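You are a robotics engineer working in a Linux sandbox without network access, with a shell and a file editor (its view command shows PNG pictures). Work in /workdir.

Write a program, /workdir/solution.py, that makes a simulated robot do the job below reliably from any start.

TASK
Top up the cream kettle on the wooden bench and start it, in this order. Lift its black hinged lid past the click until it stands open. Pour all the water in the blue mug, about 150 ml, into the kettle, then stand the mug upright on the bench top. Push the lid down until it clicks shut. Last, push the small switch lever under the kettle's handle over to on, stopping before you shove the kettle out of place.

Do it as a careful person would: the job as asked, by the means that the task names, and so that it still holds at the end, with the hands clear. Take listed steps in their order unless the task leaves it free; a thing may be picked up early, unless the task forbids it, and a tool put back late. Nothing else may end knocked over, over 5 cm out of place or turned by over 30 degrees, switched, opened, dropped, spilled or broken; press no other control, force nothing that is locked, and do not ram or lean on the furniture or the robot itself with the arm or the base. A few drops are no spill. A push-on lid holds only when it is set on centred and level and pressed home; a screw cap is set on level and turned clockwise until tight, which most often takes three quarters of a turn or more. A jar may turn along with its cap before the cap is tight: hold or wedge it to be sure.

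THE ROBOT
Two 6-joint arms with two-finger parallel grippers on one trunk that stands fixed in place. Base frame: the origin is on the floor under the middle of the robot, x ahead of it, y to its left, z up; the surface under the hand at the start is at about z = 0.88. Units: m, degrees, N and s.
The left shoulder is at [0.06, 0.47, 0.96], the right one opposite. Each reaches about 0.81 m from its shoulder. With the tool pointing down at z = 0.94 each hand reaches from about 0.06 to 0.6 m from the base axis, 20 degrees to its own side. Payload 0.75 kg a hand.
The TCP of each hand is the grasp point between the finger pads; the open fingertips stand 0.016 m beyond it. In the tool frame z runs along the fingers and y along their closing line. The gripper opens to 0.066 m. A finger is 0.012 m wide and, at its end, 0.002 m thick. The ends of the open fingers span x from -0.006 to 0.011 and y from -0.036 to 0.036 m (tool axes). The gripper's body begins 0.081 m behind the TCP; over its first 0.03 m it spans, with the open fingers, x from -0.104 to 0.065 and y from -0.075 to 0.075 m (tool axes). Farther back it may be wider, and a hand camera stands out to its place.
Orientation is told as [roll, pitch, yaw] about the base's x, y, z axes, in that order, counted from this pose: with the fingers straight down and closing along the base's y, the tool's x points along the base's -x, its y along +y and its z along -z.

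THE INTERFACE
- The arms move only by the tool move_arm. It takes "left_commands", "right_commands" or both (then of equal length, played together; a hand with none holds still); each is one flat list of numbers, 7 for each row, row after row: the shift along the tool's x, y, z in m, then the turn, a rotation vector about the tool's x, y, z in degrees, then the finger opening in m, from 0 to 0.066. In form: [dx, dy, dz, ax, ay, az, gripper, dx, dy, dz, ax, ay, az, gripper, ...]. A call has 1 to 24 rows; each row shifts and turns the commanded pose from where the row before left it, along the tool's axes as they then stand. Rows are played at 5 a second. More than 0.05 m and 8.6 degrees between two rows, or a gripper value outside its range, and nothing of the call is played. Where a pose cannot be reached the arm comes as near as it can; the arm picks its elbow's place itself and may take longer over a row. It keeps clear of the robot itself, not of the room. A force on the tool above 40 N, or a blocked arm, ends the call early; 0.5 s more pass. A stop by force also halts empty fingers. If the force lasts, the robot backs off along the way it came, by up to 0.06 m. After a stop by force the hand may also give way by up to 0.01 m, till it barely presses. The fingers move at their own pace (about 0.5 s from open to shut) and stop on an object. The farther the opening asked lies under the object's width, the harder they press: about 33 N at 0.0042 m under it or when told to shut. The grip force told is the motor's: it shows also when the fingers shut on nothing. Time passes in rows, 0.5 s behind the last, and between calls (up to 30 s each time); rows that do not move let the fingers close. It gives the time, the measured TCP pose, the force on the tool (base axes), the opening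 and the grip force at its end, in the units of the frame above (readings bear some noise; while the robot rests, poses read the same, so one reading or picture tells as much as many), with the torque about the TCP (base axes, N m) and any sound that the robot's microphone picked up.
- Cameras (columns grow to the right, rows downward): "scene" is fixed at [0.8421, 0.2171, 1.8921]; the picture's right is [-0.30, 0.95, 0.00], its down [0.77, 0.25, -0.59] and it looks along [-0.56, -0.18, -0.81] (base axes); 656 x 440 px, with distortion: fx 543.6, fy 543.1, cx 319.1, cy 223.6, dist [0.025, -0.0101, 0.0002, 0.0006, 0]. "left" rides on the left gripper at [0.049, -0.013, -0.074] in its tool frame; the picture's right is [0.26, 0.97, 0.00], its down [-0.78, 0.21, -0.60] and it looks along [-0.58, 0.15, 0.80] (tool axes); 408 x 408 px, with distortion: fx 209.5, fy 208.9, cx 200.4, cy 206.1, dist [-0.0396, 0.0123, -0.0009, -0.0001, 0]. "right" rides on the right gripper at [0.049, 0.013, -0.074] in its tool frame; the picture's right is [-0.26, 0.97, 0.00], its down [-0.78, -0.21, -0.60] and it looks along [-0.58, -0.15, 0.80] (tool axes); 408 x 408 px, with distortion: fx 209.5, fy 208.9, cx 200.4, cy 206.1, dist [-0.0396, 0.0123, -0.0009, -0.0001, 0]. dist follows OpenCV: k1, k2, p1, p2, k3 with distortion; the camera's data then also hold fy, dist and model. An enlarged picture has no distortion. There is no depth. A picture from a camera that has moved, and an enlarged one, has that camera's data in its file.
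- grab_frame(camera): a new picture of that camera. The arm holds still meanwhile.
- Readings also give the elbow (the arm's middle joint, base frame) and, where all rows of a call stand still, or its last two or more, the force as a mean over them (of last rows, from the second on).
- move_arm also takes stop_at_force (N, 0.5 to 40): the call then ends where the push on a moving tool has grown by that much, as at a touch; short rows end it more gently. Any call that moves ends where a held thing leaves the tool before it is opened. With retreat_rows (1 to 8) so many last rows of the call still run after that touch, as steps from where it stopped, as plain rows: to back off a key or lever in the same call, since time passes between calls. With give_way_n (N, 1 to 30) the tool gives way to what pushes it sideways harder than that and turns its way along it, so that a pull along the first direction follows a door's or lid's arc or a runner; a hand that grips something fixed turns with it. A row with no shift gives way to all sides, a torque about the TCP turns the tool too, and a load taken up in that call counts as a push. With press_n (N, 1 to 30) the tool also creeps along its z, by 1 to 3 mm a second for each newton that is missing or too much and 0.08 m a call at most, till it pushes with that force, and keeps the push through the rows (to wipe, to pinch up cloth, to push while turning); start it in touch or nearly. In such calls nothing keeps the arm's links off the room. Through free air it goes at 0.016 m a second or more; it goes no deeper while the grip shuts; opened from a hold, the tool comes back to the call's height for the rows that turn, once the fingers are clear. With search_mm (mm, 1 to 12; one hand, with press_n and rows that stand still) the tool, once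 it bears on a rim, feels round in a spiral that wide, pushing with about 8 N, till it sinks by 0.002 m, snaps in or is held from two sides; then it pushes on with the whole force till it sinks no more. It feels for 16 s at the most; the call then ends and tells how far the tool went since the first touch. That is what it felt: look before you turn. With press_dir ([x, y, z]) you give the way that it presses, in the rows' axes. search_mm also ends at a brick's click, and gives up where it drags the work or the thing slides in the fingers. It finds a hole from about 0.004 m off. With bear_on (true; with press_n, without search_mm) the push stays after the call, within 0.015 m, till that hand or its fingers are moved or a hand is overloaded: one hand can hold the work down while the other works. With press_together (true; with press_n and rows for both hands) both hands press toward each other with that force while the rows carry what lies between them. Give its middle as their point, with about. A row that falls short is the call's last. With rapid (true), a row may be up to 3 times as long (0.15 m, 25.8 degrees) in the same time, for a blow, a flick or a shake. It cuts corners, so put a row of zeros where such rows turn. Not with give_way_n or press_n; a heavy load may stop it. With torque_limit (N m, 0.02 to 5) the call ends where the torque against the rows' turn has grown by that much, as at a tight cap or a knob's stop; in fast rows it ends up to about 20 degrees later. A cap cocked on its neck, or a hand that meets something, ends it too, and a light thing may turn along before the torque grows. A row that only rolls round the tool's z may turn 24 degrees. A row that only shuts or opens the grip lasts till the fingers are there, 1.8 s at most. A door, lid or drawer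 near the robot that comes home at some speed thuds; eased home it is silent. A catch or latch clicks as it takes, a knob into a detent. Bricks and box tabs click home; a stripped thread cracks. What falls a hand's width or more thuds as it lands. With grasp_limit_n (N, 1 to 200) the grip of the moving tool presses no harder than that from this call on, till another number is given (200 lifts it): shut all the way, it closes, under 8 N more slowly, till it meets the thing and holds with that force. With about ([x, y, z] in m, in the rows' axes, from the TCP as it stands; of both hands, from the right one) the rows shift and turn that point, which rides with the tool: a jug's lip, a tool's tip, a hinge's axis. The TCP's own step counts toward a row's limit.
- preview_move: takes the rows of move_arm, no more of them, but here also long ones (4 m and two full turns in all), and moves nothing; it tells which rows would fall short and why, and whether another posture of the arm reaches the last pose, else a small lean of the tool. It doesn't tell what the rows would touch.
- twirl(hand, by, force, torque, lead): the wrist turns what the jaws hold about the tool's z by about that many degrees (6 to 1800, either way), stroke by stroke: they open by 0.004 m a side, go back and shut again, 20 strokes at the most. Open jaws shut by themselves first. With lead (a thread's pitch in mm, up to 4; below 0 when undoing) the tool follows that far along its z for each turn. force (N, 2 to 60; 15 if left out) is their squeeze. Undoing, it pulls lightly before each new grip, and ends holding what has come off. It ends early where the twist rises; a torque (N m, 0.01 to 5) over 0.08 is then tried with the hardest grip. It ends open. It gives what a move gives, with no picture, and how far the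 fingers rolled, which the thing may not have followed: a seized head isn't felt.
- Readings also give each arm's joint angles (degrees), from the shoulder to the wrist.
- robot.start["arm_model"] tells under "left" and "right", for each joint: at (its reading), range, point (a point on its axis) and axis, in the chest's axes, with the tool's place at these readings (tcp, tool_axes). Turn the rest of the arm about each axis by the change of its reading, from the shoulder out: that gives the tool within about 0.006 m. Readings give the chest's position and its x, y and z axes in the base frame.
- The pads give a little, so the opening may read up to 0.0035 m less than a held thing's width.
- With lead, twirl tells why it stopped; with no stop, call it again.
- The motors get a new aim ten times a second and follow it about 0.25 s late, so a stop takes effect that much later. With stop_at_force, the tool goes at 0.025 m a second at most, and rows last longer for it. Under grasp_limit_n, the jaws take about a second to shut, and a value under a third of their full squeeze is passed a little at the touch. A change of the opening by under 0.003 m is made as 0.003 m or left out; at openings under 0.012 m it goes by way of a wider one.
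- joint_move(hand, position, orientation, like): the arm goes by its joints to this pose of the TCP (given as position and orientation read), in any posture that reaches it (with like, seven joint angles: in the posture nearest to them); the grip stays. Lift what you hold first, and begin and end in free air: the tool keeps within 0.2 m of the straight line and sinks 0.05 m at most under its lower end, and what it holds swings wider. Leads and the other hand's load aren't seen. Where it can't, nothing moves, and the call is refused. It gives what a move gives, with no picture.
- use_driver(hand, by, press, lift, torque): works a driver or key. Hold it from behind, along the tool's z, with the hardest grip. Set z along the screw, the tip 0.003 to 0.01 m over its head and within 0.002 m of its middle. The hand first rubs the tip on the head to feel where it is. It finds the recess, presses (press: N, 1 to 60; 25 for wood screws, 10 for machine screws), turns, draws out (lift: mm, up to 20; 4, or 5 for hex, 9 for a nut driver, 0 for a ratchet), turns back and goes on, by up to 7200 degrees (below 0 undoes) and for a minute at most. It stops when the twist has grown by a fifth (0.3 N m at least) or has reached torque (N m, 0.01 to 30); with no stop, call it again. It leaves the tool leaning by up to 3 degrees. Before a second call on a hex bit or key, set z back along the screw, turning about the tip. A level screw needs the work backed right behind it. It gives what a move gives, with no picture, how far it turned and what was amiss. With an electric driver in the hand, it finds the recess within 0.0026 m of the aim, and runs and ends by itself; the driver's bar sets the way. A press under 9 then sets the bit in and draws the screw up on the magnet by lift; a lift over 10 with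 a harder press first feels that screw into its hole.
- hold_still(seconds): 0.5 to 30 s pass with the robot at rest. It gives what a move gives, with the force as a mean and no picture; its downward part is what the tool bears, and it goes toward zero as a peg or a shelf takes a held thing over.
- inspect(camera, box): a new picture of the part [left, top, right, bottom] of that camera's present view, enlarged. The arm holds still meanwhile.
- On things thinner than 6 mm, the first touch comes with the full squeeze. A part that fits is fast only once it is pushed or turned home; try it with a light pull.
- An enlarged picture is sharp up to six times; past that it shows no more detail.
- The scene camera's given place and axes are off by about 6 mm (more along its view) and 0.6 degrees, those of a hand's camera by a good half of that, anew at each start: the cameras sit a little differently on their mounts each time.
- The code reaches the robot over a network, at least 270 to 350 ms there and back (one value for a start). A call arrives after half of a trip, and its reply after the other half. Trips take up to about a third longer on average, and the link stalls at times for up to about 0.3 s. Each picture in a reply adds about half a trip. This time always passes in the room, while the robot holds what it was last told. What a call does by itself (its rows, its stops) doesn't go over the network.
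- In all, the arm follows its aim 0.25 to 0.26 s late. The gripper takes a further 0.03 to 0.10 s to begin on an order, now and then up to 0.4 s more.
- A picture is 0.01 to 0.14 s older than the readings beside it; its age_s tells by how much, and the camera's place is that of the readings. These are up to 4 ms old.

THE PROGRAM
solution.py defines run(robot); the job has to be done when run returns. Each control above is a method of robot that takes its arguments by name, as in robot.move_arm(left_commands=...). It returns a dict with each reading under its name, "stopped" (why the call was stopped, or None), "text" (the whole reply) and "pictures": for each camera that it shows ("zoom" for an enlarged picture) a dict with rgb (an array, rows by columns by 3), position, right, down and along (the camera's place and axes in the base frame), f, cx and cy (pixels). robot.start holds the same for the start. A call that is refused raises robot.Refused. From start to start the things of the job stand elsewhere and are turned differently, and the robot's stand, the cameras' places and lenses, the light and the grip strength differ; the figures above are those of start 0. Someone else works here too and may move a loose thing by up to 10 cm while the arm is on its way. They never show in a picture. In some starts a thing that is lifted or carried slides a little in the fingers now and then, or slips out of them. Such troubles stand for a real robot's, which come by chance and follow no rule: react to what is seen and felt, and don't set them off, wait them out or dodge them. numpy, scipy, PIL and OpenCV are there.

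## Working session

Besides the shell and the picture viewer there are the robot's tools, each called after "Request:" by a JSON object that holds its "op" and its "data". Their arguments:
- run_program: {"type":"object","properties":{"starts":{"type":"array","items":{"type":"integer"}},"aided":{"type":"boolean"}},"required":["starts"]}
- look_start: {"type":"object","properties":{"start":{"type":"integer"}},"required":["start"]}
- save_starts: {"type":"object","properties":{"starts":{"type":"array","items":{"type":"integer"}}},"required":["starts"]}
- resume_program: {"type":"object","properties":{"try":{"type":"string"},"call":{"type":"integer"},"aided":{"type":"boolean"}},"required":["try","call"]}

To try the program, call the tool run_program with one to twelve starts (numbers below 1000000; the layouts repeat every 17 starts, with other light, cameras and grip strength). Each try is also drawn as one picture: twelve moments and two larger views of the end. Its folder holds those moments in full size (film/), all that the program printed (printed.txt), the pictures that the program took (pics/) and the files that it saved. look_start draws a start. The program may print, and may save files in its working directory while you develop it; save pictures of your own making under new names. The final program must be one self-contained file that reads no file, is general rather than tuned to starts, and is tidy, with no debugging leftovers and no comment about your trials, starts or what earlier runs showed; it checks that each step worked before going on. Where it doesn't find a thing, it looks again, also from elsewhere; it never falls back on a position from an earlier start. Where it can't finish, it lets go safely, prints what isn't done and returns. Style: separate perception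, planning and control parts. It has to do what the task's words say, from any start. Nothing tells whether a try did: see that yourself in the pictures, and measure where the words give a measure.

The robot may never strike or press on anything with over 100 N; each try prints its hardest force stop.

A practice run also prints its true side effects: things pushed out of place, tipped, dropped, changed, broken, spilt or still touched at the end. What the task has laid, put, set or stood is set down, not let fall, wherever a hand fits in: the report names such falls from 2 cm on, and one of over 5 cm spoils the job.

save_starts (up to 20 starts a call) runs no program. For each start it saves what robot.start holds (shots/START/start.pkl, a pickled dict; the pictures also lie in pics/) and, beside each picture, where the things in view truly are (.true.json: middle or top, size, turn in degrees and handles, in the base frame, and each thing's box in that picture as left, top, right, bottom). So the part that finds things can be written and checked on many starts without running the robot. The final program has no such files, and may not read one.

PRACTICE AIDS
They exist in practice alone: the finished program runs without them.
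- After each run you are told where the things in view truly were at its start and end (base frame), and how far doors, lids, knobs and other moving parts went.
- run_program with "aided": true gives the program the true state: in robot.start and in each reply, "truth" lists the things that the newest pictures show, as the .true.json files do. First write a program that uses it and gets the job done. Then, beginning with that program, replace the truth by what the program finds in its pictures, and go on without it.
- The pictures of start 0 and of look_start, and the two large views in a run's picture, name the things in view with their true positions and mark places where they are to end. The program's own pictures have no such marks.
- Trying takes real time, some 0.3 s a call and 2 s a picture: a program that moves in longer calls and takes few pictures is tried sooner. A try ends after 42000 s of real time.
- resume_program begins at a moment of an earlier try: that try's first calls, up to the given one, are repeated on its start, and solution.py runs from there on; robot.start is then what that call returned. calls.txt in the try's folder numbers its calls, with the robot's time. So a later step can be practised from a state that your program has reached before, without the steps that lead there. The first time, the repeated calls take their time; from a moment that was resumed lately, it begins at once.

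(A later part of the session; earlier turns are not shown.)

```bash
cd /workdir; cat dev/p4_shapes.py dev/p5_find.py
```

```text
# ---------------------------------------------------------------------------
# Perception: the shapes of the things. Each has its origin on the bench under
# its axis, z up and x toward its handle.
# ---------------------------------------------------------------------------

KETTLE_WALL = [(0.0778, 0.0316), (0.0745, 0.08), (0.0676, 0.14), (0.0591, 0.2086)]
KETTLE_BASE = [(0.0865, 0.0), (0.0885, 0.0), (0.0885, 0.022), (0.0865, 0.022)]
KETTLE_PROFILE = KETTLE_BASE[1:3] + [(0.0778, 0.0221)] + KETTLE_WALL + [(0.0591, 0.212)]
KETTLE_RIM_HEIGHT = 0.212
KETTLE_SPOUT = [(-0.04, 0.043, 0.212), (-0.08, 0.0, 0.212), (-0.04, -0.043, 0.212)]
KETTLE_HANDLE = [(x, 0.0, z) for x, z in (
    (0.0798, 0.0535), (0.101, 0.0583), (0.1134, 0.063), (0.122, 0.0705), (0.1267, 0.0809),
    (0.1276, 0.0941), (0.1224, 0.1674), (0.1196, 0.1801), (0.1134, 0.189), (0.1039, 0.1941),
    (0.0909, 0.1953), (0.0631, 0.1939))]
LID_PROFILE = [(0.057, 0.2113), (0.059, 0.2133), (0.059, 0.2153), (0.055, 0.2173),
               (0.04, 0.2209), (0.02, 0.223), (0.002, 0.2237)]
LID_FRONT = -0.040
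LID_HINGE = np.array([0.062, 0.0, 0.215])
LID_OPEN = 82.0
KNOB = np.array([-0.013, 0.0, 0.238])
KNOB_PROFILE = [(0.0058, 0.2247), (0.0058, 0.2306), (0.0096, 0.2336), (0.0116, 0.2366),
                (0.0116, 0.2393), (0.0086, 0.2418), (0.001, 0.2423)]
SWITCH_BEARING = -60.0
SWITCH_PIVOT = np.array([0.0726, 0.0, 0.038])
SWITCH_PADDLE = box_corners((0.0978, -0.0111, 0.034), (0.1247, 0.0111, 0.042))
SWITCH_SPOT = np.array([0.116, 0.0, 0.042])
SWITCH_ON = 14.0

MUG_PROFILE = [(0.0357, 0.0013), (0.0368, 0.0041), (0.039, 0.093), (0.038, 0.0945)]
MUG_HEIGHT = 0.095
MUG_RADIUS = 0.039
MUG_RIM_RADIUS = 0.0375
MUG_HANDLE = [(0.039 + 0.0315 * np.cos(a), 0.0, 0.052 + 0.029 * np.sin(a))
              for a in np.radians(np.linspace(-80, 80, 12))]

PRESS_FRAME = [((-0.093, -0.06, 0.0), (0.167, 0.06, 0.015)), ((0.10, -0.02, 0.015), (0.145, 0.02, 0.21)),
               ((-0.02, -0.02, 0.14), (0.10, 0.02, 0.18))]
PRESS_STEEL = [((-0.033, -0.033, 0.015), (0.033, 0.033, 0.03)), ((-0.028, -0.028, 0.10), (0.028, 0.028, 0.125)),
               ((-0.01, -0.01, 0.125), (0.01, 0.01, 0.23)), ((0.021, -0.055, 0.406), (0.049, 0.055, 0.434))]
PRESS_LEVER = [(0.13, 0.0, 0.21), (0.035, 0.0, 0.42)]

# The gripper, in the tool's frame.
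PAD = np.array([0.004, 0.0, 0.008])
TIP_EDGE = np.array([0.009, 0.0, 0.016])
FINGER = np.array([(x, y, z) for z, xs, ys in ((0.016, (-0.0004, 0.0091), (0.0, 0.0019)),
                                               (-0.045, (-0.0219, 0.0216), (0.0058, 0.0279)))
                   for x in xs for y in ys])
FINGER_ROOT = np.array([(x, y, z) for x, z in ((-0.029, -0.066), (0.03, -0.05), (0.032, -0.056), (0.029, -0.066))
                        for y in (0.0075, 0.031)])

SURFACES = {
    "base": turned_surface(KETTLE_BASE, DARK),
    "wall": turned_surface(KETTLE_WALL, CREAM),
    "handle": tube_surface(KETTLE_HANDLE, 0.0112, DARK),
    "lid": turned_surface([(0.002, 0.2112)] + LID_PROFILE, DARK, step=1.0),
    "knob": turned_surface(KNOB_PROFILE, DARK, around=24),
    "paddle": hull_surface(SWITCH_PADDLE, DARK),
    "mug": turned_surface([(0.0337, 0.0013)] + MUG_PROFILE, BLUE, step=0.004),
    "mug handle": tube_surface(MUG_HANDLE, 0.0062, BLUE, step=0.003),
}


def part_outline(name, placing, eye):
    return SURFACES[name].silhouette(carry(inv(placing), eye)).moved(placing)


def lid_placing(angle):
    return swing(LID_HINGE, turn(Y, angle))


def switch_placing(angle):
    return pose(rotation=turn(Z, SWITCH_BEARING)) @ swing(SWITCH_PIVOT, turn(Y, angle))


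def lid_outline(angle, eye):
    placing = lid_placing(angle)
    disc = SURFACES["lid"].silhouette(carry(inv(placing), eye))
    disc = disc.only(disc.points[:, 0] > LID_FRONT).moved(placing)
    return joined(disc, part_outline("knob", placing @ pose(KNOB * X), eye))


def switch_outline(angle, eye):
    return unhidden(part_outline("paddle", switch_placing(angle), eye), eye, KETTLE_PROFILE)


def kettle_outline(eye, lid=None, switch=None):
    """The kettle's edges; lid or switch is None where its angle isn't known."""
    wall = SURFACES["wall"].silhouette(eye)
    top = seam(*KETTLE_WALL[-1], CREAM, eye)
    parts = [SURFACES["base"].silhouette(eye), SURFACES["handle"].silhouette(eye),
             seam(*KETTLE_WALL[0], DARK, eye), top.only(top.points[:, 0] > -0.025),
             wall.only((wall.points[:, 0] > -0.03) | (wall.points[:, 2] < 0.17))]
    if lid is not None:
        parts.append(lid_outline(lid, eye))
    if switch is not None:
        parts.append(switch_outline(switch, eye))
    return unhidden(joined(*parts), eye, KETTLE_PROFILE)


def kettle_body_outline(eye):
    """The edges that are the same however the kettle is turned."""
    parts = [SURFACES[name].silhouette(eye) for name in ("base", "wall")]
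    seams = [seam(*KETTLE_WALL[0], DARK, eye), seam(*KETTLE_WALL[-1], CREAM, eye)]
    return unhidden(joined(*parts, *seams), eye, KETTLE_PROFILE)


def mug_outline(eye):
    return joined(SURFACES["mug"].silhouette(eye), ring(MUG_RIM_RADIUS, MUG_HEIGHT, WHITE))


def held_mug_outline(eye):
    """The mug's edges from close by, where the blue wall shows below the near rim."""
    rim = ring(MUG_RIM_RADIUS, MUG_HEIGHT, WHITE)
    return joined(SURFACES["mug"].silhouette(eye), seam(MUG_RIM_RADIUS, MUG_HEIGHT, BLUE, eye, around=108),
                  rim.only(~near_side(rim, eye) & (eye[2] > MUG_HEIGHT + 0.003)))


def finger_corners(corners, opening):
    return [(corners + Y * opening / 2) * [1, side, 1] for side in (1, -1)]


def fingers_outline(eye, opening=0.066):
    edges = joined(*(hull_surface(finger, DARK).silhouette(eye) for finger in finger_corners(FINGER, opening)))
    return edges.only(edges.points[:, 2] > -0.03)
# ---------------------------------------------------------------------------
# Perception: finding the things, and telling the state they are in.
# ---------------------------------------------------------------------------

WORK_AREA = np.array([[0.2, -0.6], [0.8, 0.3]])


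def likely_places(view, shape, count):
    """Places on the bench where a round standing shape matches the picture best."""
    cell, fine = 0.1, 14
    steps = (np.arange(fine) + 0.5) * cell / fine - cell / 2
    shifts = np.stack([*np.meshgrid(steps, steps, indexing="ij"), np.zeros((fine, fine))], axis=-1)
    xs, ys = (np.arange(low + cell / 2, high, cell) for low, high in WORK_AREA.T)
    score = np.zeros((len(xs), fine, len(ys), fine))
    for (i, x), (j, y) in itertools.product(enumerate(xs), enumerate(ys)):
        outline = seen_outline(view, shape, standing((x, y), 0))
        if view.shows(outline.points, margin=-40).any():
            outline = outline.only(slice(None, None, max(1, len(outline.points) // 90)))
            pixels = view.pixels(outline.points + shifts[:, :, None])
            score[i, :, j] = view.contrast(pixels, view.trace(outline)[1], outline.colour, gap=2.5).mean(2)
    score = score.reshape(len(xs) * fine, -1)
    peaks = sorted(np.argwhere(score == maximum_filter(score, size=7)), key=lambda peak: -score[tuple(peak)])
    return [WORK_AREA[0] + (peak + 0.5) * cell / fine for peak in peaks[:count]]


def upright(at):
    return standing(at[:2, 3], azimuth(at[:, 0]))


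def standing_spread(view):
    """How far a thing on the bench may seem tilted, turned, shifted and raised in a view."""
    return [view.error, view.error, 6.0, 0.015, 0.015, min(0.009 * view.error, 0.015)]


def find_kettle(view):
    """The kettle's pose, or None."""
    shape, spread, fits = partial(kettle_outline, switch=0.0), standing_spread(view), []
    for place in likely_places(view, kettle_body_outline, 3):
        rough = standing(place, 0)
        body = refine(view, kettle_body_outline, rough, rough, rough[:3, 3], spread).pose
        turned = [body @ pose(rotation=turn(Z, yaw)) for yaw in range(0, 360, 6)]
        at = max(turned, key=lambda at: view.balance(seen_outline(view, shape, at), slack=3.0))
        fits.append(refine(view, shape, at, upright(at), at[:3, 3], spread))
    fit = max(fits, key=lambda fit: fit.count)
    return upright(fit.pose) if fit.support > 0.45 and fit.count > 80 else None


def hide_kettle(view, kettle):
    view.cover(carry(kettle, np.concatenate([ring(*corner, DARK, 24).points for corner in KETTLE_WALL])), 1)


def lid_angle(view, kettle):
    """Open where the lid's dark disc shows above the rim, else zero: short of open it falls back."""
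    disc = carry(kettle @ lid_placing(LID_OPEN), box_points((-0.03, -0.033, 0.218), (0.01, 0.033, 0.218), 0.005))
    light, green, free = (view.sample(layer, view.pixels(disc)) for layer in (view.light, view.green, view.free))
    return LID_OPEN if (free * ((light < -0.7) & (green > -0.15))).mean() > 0.75 else 0.0


def lamp_glows(view, kettle):
    """True where the dark paddle of the switch shows its bright lamp."""
    face = carry(kettle @ switch_placing(SWITCH_ON), box_points((0.104, -0.006, 0.042), (0.119, 0.006, 0.042), 0.001))
    light = view.sample(view.light, view.pixels(face))
    return light.max() > -0.35 and light.max() - np.median(light) > 0.6


def find_mug(view):
    """The upright mug's pose but for its handle, or None."""
    places = [standing(place, 0) for place in likely_places(view, mug_outline, 3)]
    fits = [refine(view, mug_outline, at, at, at[:3, 3], standing_spread(view)) for at in places]
    fit = max(fits, key=lambda fit: fit.count)
    return fit.pose if fit.support > 0.5 and fit.count > 40 else None


def fit_held_mug(view, held):
    """The pose of the mug in the tool's frame. It swivels between the pads more readily than it slides."""
    starts = [swing(PAD, turn(Y, swivel)) @ held for swivel in range(-24, 25, 8)]
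    return max((refine(view, held_mug_outline, start, held, PAD, [5, 10, 5, 0.004, 0.002, 0.004]) for start in starts),
               key=lambda fit: fit.count)


def handle_scores(view, mug):
    """For each whole degree of bearing: how well the blue beside the mug's body suits a handle there."""
    body = carry(mug, np.concatenate([ring(*corner, BLUE, 36).points for corner in MUG_PROFILE]))
    bar = np.concatenate([spaced(MUG_HANDLE, 0.003) + side * Y for side in (-0.003, 0.0, 0.003)])
    turns = [mug @ pose(rotation=turn(Z, bearing - azimuth(mug[:, 0]))) for bearing in range(360)]
    pixels = view.pixels(np.array([carry(at, bar) for at in turns]))
    blue = np.clip((view.sample(view.blue, pixels) + 0.04) / 0.08, -1, 1)
    return gaussian_filter1d((blue * view.sample(view.free * view.outside(body, 1), pixels)).mean(1), 3, mode="wrap")


def find_press(view):
    """The pose of the badge press, or None: it is red just inside the border of its foot, and not outside."""
    red = np.clip((-view.green - 0.2) / 0.06, 0, 1) * view.free
    foot = box_corners(*PRESS_FRAME[0])[[1, 3, 7, 5, 1]]
    places = np.stack(np.meshgrid(*(np.arange(*span, 0.005) for span in WORK_AREA.T), [BENCH_Z]), -1).reshape(-1, 1, 3)
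    inside, outside = (view.sample(red, view.pixels(spaced(foot + margin * np.sign(foot) * (X + Y), 0.008) + places))
                       for margin in (-0.009, 0.011))
    scores = inside.mean(1) - outside.mean(1)
    return standing(places[scores.argmax(), 0], 0) if scores.max() > 0.3 else None


class Bench:
    """Where the things are, as the cameras last showed them."""

    def __init__(self):
        self.kettle = self.mug = self.press = None
        self.lid = 0.0
        self.handle = np.zeros(360)

    def note_mug(self, view, seen):
        """Take the mug's place from a view, and its handle's bearing from all views since it last moved."""
        moved = self.mug is None or apart(self.mug, seen)[0] > 0.025
        self.handle = (0.1 if moved else 0.7) * self.handle + handle_scores(view, seen)
        self.mug = placed(MUG_HEIGHT * Z, carry(seen, MUG_HEIGHT * Z), turn(Z, self.handle.argmax()))
```

```bash
cd /workdir; cat dev/p6_arm.py dev/p6b_plan.py
```

```text
# ---------------------------------------------------------------------------
# Planning: the arm's kinematics.
# ---------------------------------------------------------------------------

class Arm:
    """Waist, shoulder, elbow and a wrist of roll, bend and spin, with the elbow up."""

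    def __init__(self, start, side):
        model = start["arm_model"][side]
        points = np.array(model["point"]) + start["chest position"]
        self.shoulder = points[1]
        self.upper = np.linalg.norm(points[3] - points[1])
        self.fore = np.linalg.norm(points[5] - points[3])
        self.hand = np.linalg.norm(np.array(model["tcp"]) + start["chest position"] - points[5])

    def bearing(self, point):
        return azimuth(point - self.shoulder)

    def wrist(self, read):
        return read[:3, 3] - self.hand * read[:3, 2]

    def stretch(self, read):
        """The share of the arm's full length that a pose takes."""
        return np.linalg.norm(self.wrist(read) - self.shoulder) / (self.upper + self.fore)

    def angles(self, read):
        out = self.wrist(read) - self.shoulder
        length = min(np.linalg.norm(out), self.upper + self.fore - 1e-6)
        at_shoulder, at_wrist = (np.degrees(np.arccos((a * a + length ** 2 - b * b) / (2 * a * length)))
                                 for a, b in ((self.upper, self.fore), (self.fore, self.upper)))
        lean = np.degrees(np.arctan2(np.hypot(*out[:2]), out[2]))
        forearm = turn(Z, azimuth(out)) @ turn(Y, lean + at_wrist)
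        local = forearm.T @ read[:3, :3]
        return np.array([azimuth(out), lean - at_shoulder, at_shoulder + at_wrist,
                         azimuth(local[:, 2]), np.degrees(np.arccos(np.clip(local[2, 2], -1, 1))),
                         np.degrees(np.arctan2(local[2, 1], -local[2, 0]))])

    def joints(self, angles):
        """The places of elbow and wrist, and the tool's pose."""
        waist, shoulder, elbow, roll, bend, spin = angles
        upper = turn(Z, waist) @ turn(Y, shoulder)
        forearm = upper @ turn(Y, elbow)
        axes = forearm @ turn(Z, roll) @ turn(Y, bend) @ turn(Z, spin)
        elbow_place = self.shoulder + self.upper * upper[:, 2]
        wrist_place = elbow_place + self.fore * forearm[:, 2]
        return elbow_place, wrist_place, pose(wrist_place + self.hand * axes[:, 2], axes)

    def forearm(self, angles):
        """The forearm's pose at the wrist, from the first three joints."""
        _, wrist, straight = self.joints([*angles, 0.0, 0.0, 0.0])
        return pose(wrist, straight[:3, :3])

    def trail(self, angles, way):
        """How far weight and friction leave the first three joints off their command."""
        out = np.hypot(*(self.forearm(angles)[:2, 3] - self.shoulder[:2])) - 0.35
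        return np.array([0.0, 0.84 + 4.4 * out, 0.3]) - way * [0.15, 0.92 + 2.1 * out, 0.38]

    def give(self, read, force):
        """How far the first three joints, and the wrist as a whole, spring under a force at the tool."""
        angles = self.angles(read)
        elbow, wrist, _ = self.joints(angles)
        about_shoulder, about_elbow, about_wrist = np.cross(read[:3, 3] - [self.shoulder, elbow, wrist], force)
        hinge = heading(angles[0] + 90.0)
        return np.array([about_shoulder[2] / 1.5, about_shoulder @ hinge / 2.4, about_elbow @ hinge / 2.7]), about_wrist / 1.5


class CalibratedArm(Arm):
    """An arm that learns from sightings how its tool's true pose differs from the read one.

    A Kalman filter holds the joints' offsets, a shift of the shoulder, a misplacement of
    the tool, and the rest of the error at the last sighting.
    """

    JOINTS, SHOULDER, TOOL, REST = slice(0, 6), slice(6, 9), slice(9, 15), slice(15, 21)
    SPREAD = np.r_[[1.5] * 3, [3.0] * 3, 0.01, 0.01, 0.004, [0.5] * 3, [0.003] * 3, [0.8] * 3, [0.003] * 3]

    def __init__(self, start, side):
        super().__init__(start, side)
        self.errors, self.doubt = np.zeros(len(self.SPREAD)), np.diag(self.SPREAD ** 2)

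    def with_errors(self, read, errors):
        tool = self.joints(self.angles(read) + errors[self.JOINTS])[2] @ nudged(np.eye(4), errors[self.TOOL])
        return nudged(pose(errors[self.SHOULDER]) @ tool, errors[self.REST])

    def as_true(self, read):
        return self.with_errors(read, self.errors)

    def as_read(self, tool):
        tool = pose(-self.errors[self.SHOULDER]) @ nudged(tool, -self.errors[self.REST])
        angles = self.angles(tool @ inv(nudged(np.eye(4), self.errors[self.TOOL])))
        return self.joints(angles - self.errors[self.JOINTS])[2]

    def slope(self, read):
        """How the true pose changes with each of the errors."""
        tool = self.as_true(read)
        return np.stack([step_between(tool, self.with_errors(read, self.errors + change)) / change.sum()
                         for change in np.diag(0.01 * self.SPREAD)], axis=1)

    def spread(self, read):
        """How far the tool may well be turned and shifted from where it is taken to be."""
        slope = self.slope(read)
        return np.sqrt(np.diag(slope @ self.doubt @ slope.T))

    def note_sighting(self, read, tool, doubt):
        self.errors[self.REST] = 0.0
        slope = self.slope(read)
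        gain = self.doubt @ slope.T @ inv(slope @ self.doubt @ slope.T + doubt)
        self.errors = self.errors + gain @ step_between(self.as_true(read), tool)
        lasting = (self.doubt - gain @ slope @ self.doubt)[:self.REST.start, :self.REST.start]
        self.doubt = block_diag(lasting, self.doubt[self.REST, self.REST])
# ---------------------------------------------------------------------------
# Planning: room round the hand, and routes through it.
# ---------------------------------------------------------------------------

WIDE = 0.066
HAND_BOXES = [((-0.037, -0.075, -0.111), (0.037, 0.075, -0.078)),
              ((0.037, -0.024, -0.095), (0.065, 0.024, -0.072)),
              ((-0.104, -0.025, -0.135), (-0.037, 0.025, -0.081)),
              ((-0.025, -0.03, -0.23), (0.025, 0.03, -0.111))]
FINGER_BOXES = [((-0.03, -0.031, -0.078), (0.03, 0.031, -0.04)),
                ((-0.018, -0.022, -0.04), (0.02, 0.022, -0.012)),
                ((-0.008, -0.012, -0.012), (0.014, 0.012, 0.016))]
MUG_HANDLE_BOX = ((0.039, -0.007, 0.017), (0.077, 0.007, 0.087))
FOREARM_RADIUS = 0.03
# Machines stand on the bench to the left of this y, with housings of this height at their near side.
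HOUSING_EDGE, HOUSING_TOP = 0.22, BENCH_Z + 0.14


def thinned(*clouds, cell=0.01):
    points = np.concatenate(clouds)
    return points[np.unique(np.round(points / cell), axis=0, return_index=True)[1]]


def surface_points(*surfaces):
    return thinned(*(surface.first[:, :3] for surface in surfaces))


KETTLE_POINTS = thinned(surface_points(SURFACES["base"], SURFACES["wall"], SURFACES["handle"]),
                        ring(0.059, KETTLE_RIM_HEIGHT, DARK).points, spaced(KETTLE_SPOUT, 0.008))
LID_POINTS = thinned(surface_points(turned_surface(LID_PROFILE, DARK)), surface_points(SURFACES["knob"]) + KNOB * X)
MUG_POINTS = surface_points(SURFACES["mug"], SURFACES["mug handle"])
PRESS_POINTS = np.concatenate([box_points(*box) for box in PRESS_FRAME + PRESS_STEEL]
                              + [surface_points(tube_surface(PRESS_LEVER, 0.012, DARK))])


def obstacles(bench, with_mug=True):
    """Points on everything that a hand has to keep clear of."""
    things = [(bench.press, PRESS_POINTS), (bench.mug if with_mug else None, MUG_POINTS), (bench.kettle, KETTLE_POINTS),
              (bench.kettle, carry(lid_placing(bench.lid), LID_POINTS))]
    return np.concatenate([np.zeros((1, 3))] + [carry(at, points) for at, points in things if at is not None])


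def box_gap(points, low, high):
    return np.sqrt((np.maximum(np.maximum(low - points, points - high), 0) ** 2).sum(1).min())


def mug_gap(mug, points):
    local = carry(inv(mug), points)
    beside = np.hypot(local[:, 0], local[:, 1]) - MUG_RADIUS
    beyond = np.abs(local[:, 2] - MUG_HEIGHT / 2) - MUG_HEIGHT / 2
    return min(np.hypot(np.maximum(beside, 0), np.maximum(beyond, 0)).min(), box_gap(local, *MUG_HANDLE_BOX))


def clearance(arm, tool, points, opening=WIDE, held=None):
    """The least distance from forearm, hand and held mug to these points, or from the hand to the bench."""
    fingers = [(low - Y * opening / 2, high + Y * opening / 2) for low, high in FINGER_BOXES]
    local = carry(inv(tool), points)
    gaps = [box_gap(local, *box) for box in HAND_BOXES + fingers]
    elbow, wrist, _ = arm.joints(arm.angles(tool))
    share = np.clip((points - elbow) @ (wrist - elbow) / arm.fore ** 2, 0, 1)
    gaps.append(np.linalg.norm(points - elbow - share[:, None] * (wrist - elbow), axis=1).min() - FOREARM_RADIUS)
    gaps.append(carry(tool, np.concatenate([box_corners(*box) for box in HAND_BOXES]))[:, 2].min() - BENCH_Z)
    return min(gaps if held is None else gaps + [mug_gap(tool @ held, points)])


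def strain(arm, tool):
    """Zero for an easy posture, and above one near the ends of the arm's range or with a low forearm."""
    read = arm.as_read(tool)
    angles = arm.angles(read)
    _, _, elbow_angle, roll, bend, spin = angles
    forearm = np.linspace(*arm.joints(angles)[:2], 30)
    headroom = forearm[forearm[:, 1] > HOUSING_EDGE, 2].min(initial=2.0) - FOREARM_RADIUS - HOUSING_TOP
    return max((arm.stretch(read) - 0.85) / 0.11, (elbow_angle - 125) / 30, (abs(roll) - 110) / 50,
               (bend - 90) / 30, (25 - bend) / 18, (abs(spin) - 125) / 40, tightness(headroom, 0.03))


def tightness(gap, ample):
    """Zero with ample room, and above one where less than a third of it is left."""
    return max(0.0, 1.5 * (1 - gap / ample))


def cost(*burdens):
    return sum(burden ** 2 + 20 * max(burden - 1, 0) for burden in burdens)


def plan_route(arm, start, goal, points, opening=WIDE, held=None):
    """Poses that lead to a goal: straight where there is room, else higher up or nearer the shoulder."""
    ample = min(0.045, *(clearance(arm, end, points, opening, held) + 0.004 for end in (start, goal)))
    usual = max(strain(arm, start), strain(arm, goal), 0.5)

    def rating(route):
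        path = stepped([start, *route], 0.025, 10.0)
        length = sum(apart(*pair)[0] for pair in zip([start] + route, route))
        return cost(tightness(min(clearance(arm, tool, points, opening, held) for tool in path), ample),
                    max(max(strain(arm, tool) for tool in path) - usual, 0.0) * 2) + 0.5 * length

    straight = rating([goal])
    if straight < 0.5 * apart(start, goal)[0] + 0.1:
        return [goal]
    routes = []
    for shares, lift, inward in itertools.product(((0.0, 1.0), (0.0,), (0.5,), (1.0,)), (0.0, 0.05, 0.11), (0.0, 0.07)):
        vias = [blend(start, goal, share) for share in shares]
        top = max(start[2, 3], goal[2, 3]) + lift
        routes.append([pose((top - via[2, 3]) * Z - inward * heading(arm.bearing(via[:3, 3]))) @ via for via in vias] + [goal])
    return min(routes + [[goal]], key=rating)


# ---------------------------------------------------------------------------
# Planning: the poses of each step.
# ---------------------------------------------------------------------------

MOUTH = np.array([-0.008, 0.0, KETTLE_RIM_HEIGHT])
# The mug's tilt; how far its lip is short of the kettle's mouth, and beside it toward the robot;
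# and the swerve that keeps the hand off the lid.
POUR_STAGES = [(24, 0.06, 0.06, 0), (42, 0.025, 0.03, 0), (52, 0.022, 0.013, 5), (62, 0.02, 0.007, 10),
               (74, 0.018, 0.003, 15), (88, 0.015, 0.0, 17), (110, 0.012, 0.0, 17)]


def lookout(arm, mount, target, distance, dip):
    """The pose from which the hand's camera sees a point between the open fingers."""
    eye = mount[:3, 3]
    return placed(eye + distance * unit(TIP_EDGE - eye), target, aim(arm.bearing(target), dip))


def rim_hold(arm, kettle, above=0.0, back=0.0):
    """Shut fingers lying across the rim, in front of the lid."""
    spot = carry(kettle, [-0.049, -0.001, KETTLE_RIM_HEIGHT])
    bearing = arm.bearing(spot) + np.clip(wrap(azimuth(kettle[:, 0]) - 52 - arm.bearing(spot)), -12, 12)
    return placed(TIP_EDGE, spot + above * Z - back * heading(bearing), aim(bearing, 27))


def knob_hold(arm, kettle, angle):
    """Pads on the knob of a lid at this angle; on its way it only pivots between them."""
    level = aim(arm.bearing(carry(kettle, KNOB)), 20)
    lid = kettle @ lid_placing(min(angle, LID_OPEN - 2))
    closing = lid[:3, :3] @ kettle[:3, :3].T @ level[:, 1]
    along = unit(level[:, 2] - closing * (closing @ level[:, 2]))
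    return placed(PAD, carry(lid, KNOB), np.c_[np.cross(closing, along), closing, along])


def wall_pinch(mug, bearing, dip):
    """Pads on the mug's wall, on its right side as seen along the bearing."""
    depth = np.interp(dip, [35, 60], [0.016, 0.024])
    chord = depth / np.tan(np.radians(dip - 11.6)) + 0.0095 * np.sin(np.radians(dip))
    edge = (mug[:3, 3] + (MUG_RIM_RADIUS - 0.002) * heading(bearing - 90) + (MUG_HEIGHT - depth) * Z
            + (chord / 2 - 0.0095 * np.sin(np.radians(dip)) - 0.0035) * heading(bearing))
    return placed(TIP_EDGE, edge, aim(bearing, dip))


def lip_spot(lip_angle):
    return MUG_RIM_RADIUS * heading(lip_angle) + MUG_HEIGHT * Z


def pour_path(kettle, held, lip_angle, direction):
    """Tool poses that tip a held mug over the kettle, with its lip as low as is safe."""
    top = carry(kettle, KETTLE_POINTS[KETTLE_POINTS[:, 2] > 0.17])
    path = []
    for tilt, short, beside, swerve in POUR_STAGES:
        bearing = direction + swerve
        lip = carry(kettle, MOUTH) + turn(Z, bearing) @ [-short, beside, 0.028]
        mug = placed(lip_spot(lip_angle), lip, turn(heading(bearing + 90), tilt) @ turn(Z, bearing - lip_angle))
        while mug_gap(mug, top) < 0.018 or box_gap(carry(held @ inv(mug), top), *HAND_BOXES[0]) < 0.022:
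            mug = pose(0.003 * Z) @ mug
        path.append(mug @ inv(held))
    return path


class Pouring(NamedTuple):
    """The side of the mug's rim to pour over, the bearing to pour along, and the tool's poses."""
    cost: float
    lip_angle: float
    direction: float
    path: list


def rate_pouring(arm, kettle, points, held, lip_angle, direction):
    path = pour_path(kettle, held, lip_angle, direction)
    drop = carry(inv(kettle) @ path[2] @ held, lip_spot(lip_angle))[2] - KETTLE_RIM_HEIGHT
    aside = wrap(lip_angle - azimuth(-inv(held)[:3, 3]))
    room = min(clearance(arm, tool, points, 0.01) for tool in path)
    return Pouring(cost(max(strain(arm, tool) for tool in path), abs(aside) / 55,
                        max(drop - 0.04, 0) / 0.05, tightness(room, 0.035)), lip_angle, direction, path)


def plan_pouring(arm, kettle, points, held):
    opposite, across = azimuth(-inv(held)[:3, 3]), arm.bearing(kettle[:3, 3]) + 90
    return min(rate_pouring(arm, kettle, points, held, opposite + aside, across + swerve + aside / 2)
               for aside, swerve in itertools.product(range(-40, 41, 20), range(-30, 21, 10)))


def adapt_pouring(arm, kettle, points, held, plan):
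    """A plan near the present one that suits the way the mug now sits in the fingers."""
    plans = [rate_pouring(arm, kettle, points, held, plan.lip_angle + aside, plan.direction + swerve)
             for aside, swerve in itertools.product((-10, 0, 10), (-12, -6, 0, 6, 12))]
    return min(plans, key=lambda new: new.cost + np.hypot(new.lip_angle - plan.lip_angle, new.direction - plan.direction) / 60)


class Pinch(NamedTuple):
    cost: float
    bearing: float
    dip: float


def rate_pinch(arm, mug, points, swerve, dip):
    bearing = arm.bearing(mug[:3, 3]) + swerve
    handle = wrap(azimuth(mug[:, 0]) - bearing + 90)
    tools = [pose(height * Z) @ wall_pinch(mug, bearing, dip) for height in (0.0, 0.06)]
    room = min(clearance(arm, tool, points, 0.035) for tool in tools)
    return Pinch(cost(max(strain(arm, tool) for tool in tools), tightness(room, 0.045), abs(swerve) / 120, (54 - dip) / 40,
                      max(0.0, 62 - abs(handle + 12)) / 17, max(0.0, abs(handle) - 110) / 70), bearing, dip)


def plan_pinch(arm, mug, kettle, points):
    """The grip on the mug that is clear of its handle and of all else, and pours best even if it swivels a little."""
    def with_pouring(pinch):
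        held = swing(PAD, turn(Y, -8)) @ inv(wall_pinch(mug, pinch.bearing, pinch.dip)) @ mug
        return pinch.cost + plan_pouring(arm, kettle, points, held).cost

    shortlist = [pinch for dip in (38, 46, 54)
                 for pinch in sorted(rate_pinch(arm, mug, points, swerve, dip) for swerve in range(-80, 61, 10))[:3]]
    return min(shortlist, key=with_pouring)


def switch_touch(kettle, rotation, above):
    """The lower fingertip of the open hand on the switch's paddle."""
    tips = np.concatenate(finger_corners(FINGER[FINGER[:, 2] > 0], WIDE))
    return placed(tips[(tips @ rotation[2]).argmin()], carry(kettle @ switch_placing(0), SWITCH_SPOT + above * Z), rotation)


def plan_switch(arm, kettle, points):
    """Tool axes with which the hand, on its side, comes down past the kettle's handle onto the switch."""
    def rating(rotation):
        tools = [switch_touch(kettle, rotation, above) for above in (-0.011, 0.02)]
        room = min(clearance(arm, tool, points) for tool in tools + switch_approach(arm, kettle, rotation)[-1:])
        return cost(max(strain(arm, tool) for tool in tools), tightness(room, 0.018))

    bearing = arm.bearing(carry(kettle @ switch_placing(0), SWITCH_SPOT))
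    return min((aim(bearing + swerve, dip, roll) for swerve, dip, roll
                in itertools.product(range(-45, -8, 3), range(24, 43, 3), (-85, -95, -105, -115))), key=rating)


def switch_approach(arm, kettle, rotation):
    """Poses that lead round the handle to the switch: drawn back, and swung left and up about the shoulder."""
    over = switch_touch(kettle, rotation, 0.012)
    hinge = heading(arm.bearing(over[:3, 3]) - 90)
    return [swing(arm.shoulder, turn(Z, left) @ turn(hinge, up)) @ over @ pose(-back * Z)
            for back, left, up in ((0.16, 0.0, 6.0), (0.04, 3.0, 4.5), (0.0, 1.5, 2.0))]
```

```bash
cd /workdir; cat dev/p7_hand.py; cat dev/tmount.py
```

```text
# ---------------------------------------------------------------------------
# Control: the link to the robot, and one arm with its gripper and camera.
# ---------------------------------------------------------------------------

SIDES = ("left", "right")


class Trouble(Exception):
    """A step has not worked."""


class Overload(Trouble):
    """A move was stopped by the force that the robot read."""


class Link:
    """The robot's latest readings, the poses it was last told, and whether it has heard a click."""

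    def __init__(self, robot):
        self.robot, self.reading, self.clicked = robot, robot.start, False
        self.commands = {side: self.read(side) for side in SIDES}

    def read(self, side):
        angles = Rotation.from_euler("xyz", self.reading[side + "_orientation"], degrees=True)
        return pose(self.reading[side + "_position"], angles.as_matrix() @ TOOL_DOWN)

    def call(self, name, **arguments):
        try:
            reply = getattr(self.robot, name)(**arguments)
        except self.robot.Refused as refusal:
            raise Trouble(f"the robot refused a call: {refusal}") from refusal
        self.clicked |= any(line.startswith("heard") and "click" in line for line in reply["text"].splitlines())
        return reply

    def picture(self, camera):
        return self.call("grab_frame", camera=camera)["pictures"][camera]

    def wait(self, seconds):
        self.reading = self.call("hold_still", seconds=seconds)

    def play(self, side, commands, opening):
        """Send commanded poses as rows. A stop leaves both hands told to stay where they are."""
        path = stepped([self.commands[side], *commands], 0.045, 8.0)
        for first in range(0, len(path), 24):
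            rows = []
            for command in path[first:first + 24]:
                step = inv(self.commands[side]) @ command
                rows += [*step[:3, 3], *turn_vector(step[:3, :3]), opening]
                self.commands[side] = command
            self.reading = self.call("move_arm", **{side + "_commands": [float(value) for value in rows]})
            if self.reading["stopped"]:
                self.commands = {side: self.read(side) for side in SIDES}
                raise (Overload if "force" in self.reading["stopped"] else Trouble)(self.reading["stopped"])


class Hand:
    """Takes and gives true poses, which differ from the read ones by what its camera last showed."""

    def __init__(self, link, side):
        start = link.robot.start
        self.link, self.side, self.arm = link, side, CalibratedArm(start, side)
        self.opening, self.weight, self.held = WIDE, 0.0, None
        self.way, self.trim, self.wrist_trim = np.zeros(3), np.zeros(3), np.eye(3)
        view = View(start["pictures"][side])
        fingers = fit_shape(view, fingers_outline, self.read, view.eye, [0.3] * 3 + [0.003] * 3, 15)
        self.mount = inv(fingers.pose if fingers.support > 0.6 else self.read) @ view.camera

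    @property
    def read(self):
        return self.link.read(self.side)

    @property
    def tool(self):
        return self.arm.as_true(self.read)

    @property
    def width(self):
        return self.link.reading[self.side + "_grip_width"]

    def lead(self, read, force=np.zeros(3)):
        """The command that leaves the soft joints at a read pose, with the tool pushing by a force."""
        angles = self.arm.angles(read)[:3]
        joint_give, wrist_give = self.arm.give(read, force + self.weight * Z)
        forearm = self.arm.forearm(angles)
        ahead = self.arm.forearm(angles - self.arm.trail(angles, self.way) + self.trim + joint_give)
        wrist = self.wrist_trim @ turn_by(wrist_give @ forearm[:3, :3])
        return ahead @ pose(rotation=wrist) @ inv(forearm) @ read

    def follow(self, path):
        """Go along read poses, with each joint led the way that it is turning."""
        commands, before = [], self.arm.angles(self.read)[:3]
        for read in path:
            angles = self.arm.angles(read)[:3]
            moving = np.abs(angles - before) > 0.04
            self.way, before = np.where(moving, np.sign(angles - before), self.way), np.where(moving, angles, before)
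            commands.append(self.lead(read))
        self.link.play(self.side, commands, self.opening)

    def move(self, *tools, step=0.025, angle=6.0):
        """Go through these poses, so far and by such an angle in a row.

        A stretched arm reads its joints' friction as a large force. After such a stop
        the move goes on, for as long as the hand gets ahead.
        """
        goals = [self.arm.as_read(tool) for tool in tools]
        if max(map(self.arm.stretch, goals)) > max(0.992, self.arm.stretch(self.read)):
            raise Trouble(f"the {self.side} arm doesn't reach that far")
        for stops in range(6):
            start, path = self.read, stepped([self.read, *goals], step, angle)
            try:
                return self.follow(path)
            except Overload:
                if self.arm.stretch(self.read) < 0.9 or (stops and apart(self.read, start)[0] < 0.003):
                    raise
            goals = rest_of(path, self.read)
        raise Trouble(f"the {self.side} arm is stopped again and again")

    def push(self, tool, force):
        """Lead the joints past a pose so that the tool, if it is held there, pushes with this force in N."""
        read = self.arm.as_read(tool)
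        self.way = np.clip(self.arm.give(read, force)[0] / 0.05, -1, 1)
        self.link.play(self.side, [self.lead(read, force)], self.opening)

    def learn(self, tool, gain=0.7):
        """Trim the lead by how far the arm, in free air, has come to rest off a pose."""
        reads = self.arm.as_read(tool), self.read
        angles = [self.arm.angles(read)[:3] for read in reads]
        wrists = [(inv(self.arm.forearm(joints)) @ read)[:3, :3] for joints, read in zip(angles, reads)]
        self.trim = np.clip(self.trim + gain * (angles[0] - angles[1]), -3.0, 3.0)
        wrist_trim = turn_vector(self.wrist_trim) + gain * turn_vector(wrists[0] @ wrists[1].T)
        self.wrist_trim = turn_by(np.clip(wrist_trim, -4.0, 4.0))

    def settle(self, *tools, tolerance=0.002, **pace):
        """Move through free air until the hand rests at the last of these poses."""
        trims, goal, before = (self.trim, self.wrist_trim), tools[-1], np.inf
        for path in [tools] + [[goal]] * 4:
            self.move(*path, **pace)
            off = apart(self.tool, goal)[0]
            blocked = "leant on" in self.link.reading["text"] or off > max(tolerance + 0.008, 0.75 * before)
            if blocked:
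                break
            self.learn(goal)
            if off < tolerance:
                return
            before = off
        if blocked or off > tolerance + 0.008:
            self.trim, self.wrist_trim = trims
            raise Trouble(f"the {self.side} hand doesn't get to its place")

    def grip(self, opening):
        self.opening = opening
        self.link.play(self.side, [self.link.commands[self.side]] * 2, opening)

    def look(self, shrink=1):
        """A picture with the camera at its true pose, and the fingers left out."""
        view = View(shrunk(self.link.picture(self.side), shrink), error=self.arm.spread(self.read)[:3].max())
        view.camera = self.tool @ self.mount
        for finger in finger_corners(np.r_[FINGER, FINGER_ROOT], self.width):
            view.cover(carry(self.tool, finger), 3 // shrink)
        return view

    def fit(self, view, shape, expected):
        """Where a view shows a thing, allowing for the error in the hand's pose."""
        return fit_shape(view, shape, expected, self.tool[:3, 3], 2 * self.arm.spread(self.read), 45)
from lab2 import *
np.set_printoptions(precision=1)
ims=[];lab=[]
for s in eval(sys.argv[1]):
    st,T=load(s)
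    for side in sys.argv[2:]:
        v=View(st['pictures'][side]); read=read_pose(st,side)
        f=fit_shape(v,fingers_outline,read,v.eye,[0.3]*3+[0.003]*3,15)
        print(s,side,round(f.support,2),f.count,step_between(inv(read)@v.camera,inv(f.pose)@v.camera)*[1,1,1,1000,1000,1000])
        ims.append(draw(v,seen_outline(v,fingers_outline,f.pose),s=2)); lab.append(f'{s} {side}')
montage(ims[:8],'/workdir/tmp/a.png',cols=4,size=450,gamma=0.55,labels=lab)
```

```bash
cd /workdir; cat dev/p8_job.py
```

```text
# ---------------------------------------------------------------------------
# Control: keeping watch over the bench.
# ---------------------------------------------------------------------------

OVERVIEW = np.array([0.53, -0.31, BENCH_Z + 0.13])
SEARCH_SPOTS = [("right", (0.43, -0.27)), ("left", (0.45, -0.03)), ("right", (0.47, -0.1)),
                ("right", (0.38, -0.45)), ("left", (0.42, 0.12))]


class Watch:
    """Moves the hands through free air, and takes the pictures that keep the bench's state up to date."""

    def __init__(self, link):
        self.link, self.bench, self.surveyed = link, Bench(), None
        self.left, self.right = Hand(link, "left"), Hand(link, "right")
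        view = View(link.robot.start["pictures"]["scene"])
        if self.spot_kettle(view):
            self.spot_mug(view)

    def travel(self, hand, goal, tolerance=0.004):
        points = obstacles(self.bench, with_mug=hand.held is None)
        route = plan_route(hand.arm, hand.tool, goal, points, hand.opening, hand.held)
        pace = {} if hand.held is None else {"step": 0.012, "angle": 3.0}
        hand.settle(*route, tolerance=tolerance, **pace)

    def face(self, hand, target, distance, dip):
        hand.opening = WIDE
        self.travel(hand, lookout(hand.arm, hand.mount, target, distance, dip), tolerance=0.02)

    def stand_by(self):
        """Take the hands to where they are clear of the work and see the whole kettle."""
        for hand in (self.left, self.right):
            if self.bench.kettle is not None and hand.held is None:
                self.face(hand, carry(self.bench.kettle, 0.18 * Z), 0.36, 55)

    def views(self):
        """Pictures of the bench from one viewpoint after another."""
        yield View(self.link.picture("scene"))
        for side, spot in SEARCH_SPOTS:
            hand = getattr(self, side)
            self.face(hand, np.array([*spot, BENCH_Z + 0.08]), 0.42, 66)
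            yield hand.look()

    def survey(self):
        """With both hands clear, see the kettle: where it was, or else wherever it is."""
        if self.surveyed is self.link.reading or self.bench.kettle is not None and self.look_over_kettle():
            return
        if not any(self.spot_kettle(view) and self.look_over_kettle() for view in self.views()):
            raise Trouble("the kettle isn't to be seen")

    def spot_kettle(self, view):
        kettle = find_kettle(view)
        if kettle is not None:
            self.bench.kettle = kettle
        return kettle is not None

    def look_over_kettle(self):
        """Correct both hands by the kettle, and see how its lid stands.

        Until the left hand has been corrected once, it only tells which way the handle points.
        From then on it follows the kettle's place too.
        """
        self.stand_by()
        view, before = self.left.look(), self.bench.kettle
        kettle = find_kettle(view)
        if kettle is None:
            return False
        if self.surveyed is not None or apart(kettle, before)[0] > 0.07:
            self.bench.kettle = kettle
        elif apart(kettle, before)[1] > 10:
            self.bench.kettle = standing(before[:2, 3], azimuth(kettle[:, 0]))
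        if apart(self.bench.kettle, before)[0] > 0.02:
            self.stand_by()
        try:
            self.sight_kettle(self.right, support=0.55, leeway=0.05)
            self.bench.lid = lid_angle(self.sight_kettle(self.left, support=0.55, leeway=0.05), self.bench.kettle)
        except Trouble:
            return False
        self.surveyed = self.link.reading
        return True

    def sight_kettle(self, hand, support=0.36, leeway=0.025, **parts):
        """Correct a hand's pose by a picture of the kettle with these parts, and give that view."""
        kettle, view = self.bench.kettle, hand.look()
        fit = hand.fit(view, partial(kettle_outline, **parts), kettle)
        tool = kettle @ inv(fit.pose) @ hand.tool
        shift, turned = apart(tool, hand.tool)
        if fit.support < support or fit.count < 24 or shift > leeway or turned > 12:
            raise Trouble(f"the {hand.side} camera doesn't show the kettle where it was")
        hand.arm.note_sighting(hand.read, tool, fit.doubt)
        view.camera = tool @ hand.mount
        return view

    def scout(self):
        """Look over the right part of the bench, for the press that stands there and for the mug."""
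        self.face(self.right, OVERVIEW, 0.46, 63)
        view = self.right.look()
        self.bench.press = find_press(view)
        self.spot_mug(view)

    def spot_mug(self, view):
        hide_kettle(view, self.bench.kettle)
        mug = find_mug(view)
        if mug is not None:
            self.bench.note_mug(view, mug)
        return mug is not None

    def look_over_mug(self):
        with suppress(Trouble):
            self.face(self.right, carry(self.bench.mug, 0.06 * Z), 0.28, 78)
            return self.spot_mug(self.right.look())
        return False

    def locate_mug(self):
        """See the mug standing upright from close above: where it was, or else wherever it is."""
        if self.bench.mug is not None and self.look_over_mug():
            return
        self.stand_by()
        if not any(self.spot_mug(view) and self.look_over_mug() for view in self.views()):
            raise Trouble("no upright mug is to be seen")

    def sight_mug(self, hand):
        """Take the mug's exact place from a hand that is about to grasp it."""
        view, before = hand.look(), self.bench.mug
        fit = hand.fit(view, mug_outline, before)
        if fit.support < 0.5 or fit.count < 30 or tilt_of(fit.pose) > 10:
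            raise Trouble("the mug doesn't stand where it was")
        self.bench.note_mug(view, fit.pose)
        shift, turned = apart(self.bench.mug, before)
        if shift > 0.025 or turned > 20:
            raise Trouble("the mug stands otherwise than it did")

    def sight_held(self, hand):
        """Whether the mug shows in the fingers, where it may have slid or swivelled."""
        view = hand.look(shrink=3)
        view.camera = hand.mount
        fit = fit_held_mug(view, hand.held)
        if fit.support < 0.3:
            return False
        hand.held = fit.pose
        return True


# ---------------------------------------------------------------------------
# Control: the steps of the job.
# ---------------------------------------------------------------------------

MUG_WEIGHT, WATER_WEIGHT = 2.5, 1.5


class Job:
    def __init__(self, robot):
        self.link = Link(robot)
        self.watch = Watch(self.link)
        self.bench = self.watch.bench
        self.left, self.right = self.watch.left, self.watch.right

    def lid_is_open(self):
        self.watch.survey()
        return self.bench.lid == LID_OPEN

    def open_lid(self):
        """The right hand holds the kettle down while the left one lifts the lid by its knob."""
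        if self.lid_is_open():
            return
        with self.holding_kettle(), self.holding_knob():
            self.unlatch_lid()
            self.bench.lid = LID_OPEN
            self.swing_lid(range(20, 81, 10))
        if not self.lid_is_open():
            raise Trouble("the lid doesn't stand open")

    @contextmanager
    def holding_kettle(self):
        hand, kettle = self.right, self.bench.kettle
        for above, back in ((0.06, 0.08), (0.02, 0.025)):
            self.watch.travel(hand, rim_hold(hand.arm, kettle, above, back))
            self.watch.sight_kettle(hand, lid=0.0)
        try:
            hand.opening = 0.0
            hand.settle(rim_hold(hand.arm, kettle, 0.006))
            hand.move(rim_hold(hand.arm, kettle, -0.006), step=0.004)
            self.press_rim(8.0)
            yield
        finally:
            hand.move(rim_hold(hand.arm, kettle, 0.02), rim_hold(hand.arm, kettle, 0.04, 0.06), step=0.01)

    def press_rim(self, force):
        hold = rim_hold(self.right.arm, self.bench.kettle, -0.006)
        self.right.push(hold, -force * Z)
        if apart(self.right.tool, hold)[0] > 0.009 + 0.0004 * force:
            raise Trouble("the fingers don't rest on the kettle's rim")

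    @contextmanager
    def holding_knob(self):
        hand, kettle, lid = self.left, self.bench.kettle, self.bench.lid
        grasp = knob_hold(hand.arm, kettle, lid)
        self.watch.face(hand, carry(kettle @ lid_placing(lid), KNOB), 0.18, 42)
        self.watch.sight_kettle(hand, lid=lid)
        self.watch.travel(hand, pose(0.008 * Z) @ grasp @ pose(-0.025 * Z))
        self.watch.sight_kettle(hand, lid=lid)
        try:
            hand.opening = 0.04
            hand.settle(grasp)
            hand.grip(0.0)
            self.check_knob()
            yield
        finally:
            hand.move(hand.tool)
            hand.grip(0.045)
            hand.move(pose(0.01 * Z) @ hand.tool @ pose(-0.06 * Z), step=0.015)

    def check_knob(self):
        if not 0.015 < self.left.width < 0.028:
            raise Trouble("the lid's knob isn't in the fingers")

    def unlatch_lid(self):
        """Pull on the knob, harder by steps, until the catch lets go."""
        start, rim = self.left.tool, self.right.tool
        up = self.bench.kettle[:3, :3] @ unit([0.25, 0.0, 1.0])
        for pull in np.arange(2.5, 28.0, 1.5):
            if pull > 7.0:
                self.press_rim(pull + 2.0)
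            self.left.push(start, pull * up)
            self.check_knob()
            if self.right.tool[2, 3] > rim[2, 3] + 0.008:
                raise Trouble("the kettle rises with its lid")
            if apart(self.left.tool, start)[0] > 0.006 + 0.0005 * pull:
                return
        raise Trouble("the lid's catch doesn't let go")

    def swing_lid(self, angles):
        self.left.move(*(knob_hold(self.left.arm, self.bench.kettle, angle) for angle in angles), step=0.008, angle=3.0)
        self.check_knob()

    def top_up(self):
        """Pour the mug out into the kettle. The mug is in the hand afterwards."""
        self.release_mug()
        self.open_lid()
        self.watch.scout()
        self.watch.locate_mug()
        self.take_mug()
        self.pour()

    def take_mug(self):
        hand, bench = self.right, self.bench
        _, bearing, dip = plan_pinch(hand.arm, bench.mug, bench.kettle, obstacles(bench, with_mug=False))
        self.watch.travel(hand, pose(0.035 * Z) @ wall_pinch(bench.mug, bearing, dip) @ pose(-0.04 * Z))
        self.watch.sight_mug(hand)
        grasp = wall_pinch(bench.mug, bearing, dip)
        hand.opening = 0.03
        hand.settle(pose(0.03 * Z) @ grasp)
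        hand.held = inv(grasp) @ bench.mug
        hand.settle(grasp, step=0.01)
        hand.grip(0.0)
        if not 0.002 < hand.width < 0.009:
            raise Trouble("the mug's wall isn't between the fingers")
        hand.held, hand.weight = inv(hand.tool) @ bench.mug, MUG_WEIGHT + WATER_WEIGHT
        hand.settle(pose(0.05 * Z) @ grasp, tolerance=0.004, step=0.008)
        self.check_mug()

    def check_mug(self):
        if self.right.width < 0.002 or not self.watch.sight_held(self.right):
            raise Trouble("the mug isn't in the fingers")
        if carry(inv(self.right.held), TIP_EDGE)[2] > MUG_HEIGHT - 0.01:
            raise Trouble("the mug is sliding out of the fingers")

    def check_kettle(self):
        view = self.watch.sight_kettle(self.left, leeway=0.012, lid=LID_OPEN)
        if lid_angle(view, self.bench.kettle) != LID_OPEN:
            raise Trouble("the lid no longer stands open")

    def pour(self):
        """Tip the mug to just short of pouring, then on in one sweep: a slow trickle would run down its wall."""
        hand, kettle, points = self.right, self.bench.kettle, obstacles(self.bench, with_mug=False)
        plan = self.feasible(plan_pouring(hand.arm, kettle, points, hand.held))
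        self.check_kettle()
        self.watch.travel(hand, plan.path[0])
        self.check_kettle()
        try:
            for _ in range(2):
                self.check_mug()
                plan = self.feasible(adapt_pouring(hand.arm, kettle, points, hand.held, plan))
                hand.move(plan.path[1], step=0.006, angle=2.0)
            hand.move(*plan.path[2:], step=0.02, angle=4.7)
            hand.weight = MUG_WEIGHT
            self.link.wait(3.0)
            self.check_mug()
            if tilt_of(hand.tool @ hand.held) < 99:
                raise Trouble("the mug hasn't tipped far enough to be empty")
        finally:
            hand.move(*rest_of(plan.path[::-1], hand.tool), step=0.012, angle=5.0)

    @staticmethod
    def feasible(plan):
        if plan.cost > 5.0:
            raise Trouble("the mug sits in the fingers so that it can't be poured")
        return plan

    def release_mug(self):
        """If the fingers are at the mug: set it down, unless it has slipped out, and take them off it."""
        hand = self.right
        if hand.held is None:
            return
        if hand.weight:
            hand.grip(0.0)
            if hand.width > 0.002:
                self.lower_mug()
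        hand.weight = 0.0
        hand.grip(0.03)
        hand.move(pose(0.05 * Z) @ hand.tool, step=0.01)
        hand.held = None

    def lower_mug(self):
        """Bring the mug upright to where it stood, and let the bench take its weight."""
        hand, place = self.right, self.bench.mug
        for height in (0.06, 0.02):
            self.watch.sight_held(hand)
            self.watch.travel(hand, pose(height * Z) @ place @ inv(hand.held), tolerance=0.003)
        rest = pose(-0.005 * Z) @ place @ inv(hand.held)
        hand.move(rest, step=0.004)
        hand.weight = 0.0
        hand.move(rest)

    def stand_mug(self):
        self.release_mug()
        self.watch.locate_mug()

    def shut_lid(self):
        """Lower the lid by its knob, and push harder by steps until it clicks."""
        if self.lid_is_open():
            self.link.clicked = False
        if not self.link.clicked:
            with self.holding_knob():
                self.swing_lid([*np.arange(self.bench.lid - 12, 9, -10), 2])
                self.push_to_click(knob_hold(self.left.arm, self.bench.kettle, -2), (2, 4, 6, 8, 11, 14, 17, 21, 25))
        if self.lid_is_open() or not self.link.clicked:
            raise Trouble("the lid hasn't clicked shut")

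    def push_to_click(self, home, forces):
        """Push down with one force after another, until a click is heard or the hand has sunk past its home pose."""
        start = self.left.tool
        for force in forces:
            if self.link.clicked or self.left.tool[2, 3] < home[2, 3] - 0.008:
                return
            self.left.push(start, -force * Z)

    def switch_on(self):
        """Push the lever down with one fingertip, harder by steps until it clicks, and look at its lamp."""
        self.watch.survey()
        hand, kettle = self.left, self.bench.kettle
        rotation = plan_switch(hand.arm, kettle, obstacles(self.bench))
        touch = partial(switch_touch, kettle, rotation)
        stations = switch_approach(hand.arm, kettle, rotation)
        self.watch.travel(hand, stations[0])
        self.watch.sight_kettle(hand, lid=0.0)
        try:
            for station in stations[1:]:
                hand.settle(station, tolerance=0.003, step=0.015)
                view = self.watch.sight_kettle(hand, switch=0.0)
            if not lamp_glows(view, kettle):
                self.link.clicked = False
                hand.settle(touch(0.01), step=0.006)
                hand.move(touch(-0.002), step=0.003)
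                self.push_to_click(touch(-0.01), np.arange(1.5, 14.0, 1.5))
                hand.move(touch(0.012), stations[-1], step=0.008)
                view = self.watch.sight_kettle(hand, switch=SWITCH_ON)
        finally:
            hand.move(*rest_of([touch(0.012), *stations[::-1]], hand.tool), step=0.012)
        if not lamp_glows(view, kettle):
            raise Trouble("the switch's lamp is dark")

    def withdraw(self):
        self.release_mug()
        self.watch.stand_by()


def attempt(step, tries=4):
    """Whether a step has worked within so many tries."""
    for _ in range(tries):
        try:
            step()
            return True
        except Trouble as trouble:
            print(f"{step.__name__}: {trouble}")
    return False


def run(robot):
    job = Job(robot)
    steps = [("open the lid", job.open_lid), ("pour the water", job.top_up), ("stand the mug", job.stand_mug),
             ("shut the lid", job.shut_lid), ("switch the kettle on", job.switch_on)]
    while steps and attempt(steps[0][1]):
        steps.pop(0)
    undone = [name for name, _ in steps] + ([] if attempt(job.withdraw) else ["take the hands clear"])
    print("Not done: " + ", ".join(undone) if undone else "Done.")
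```

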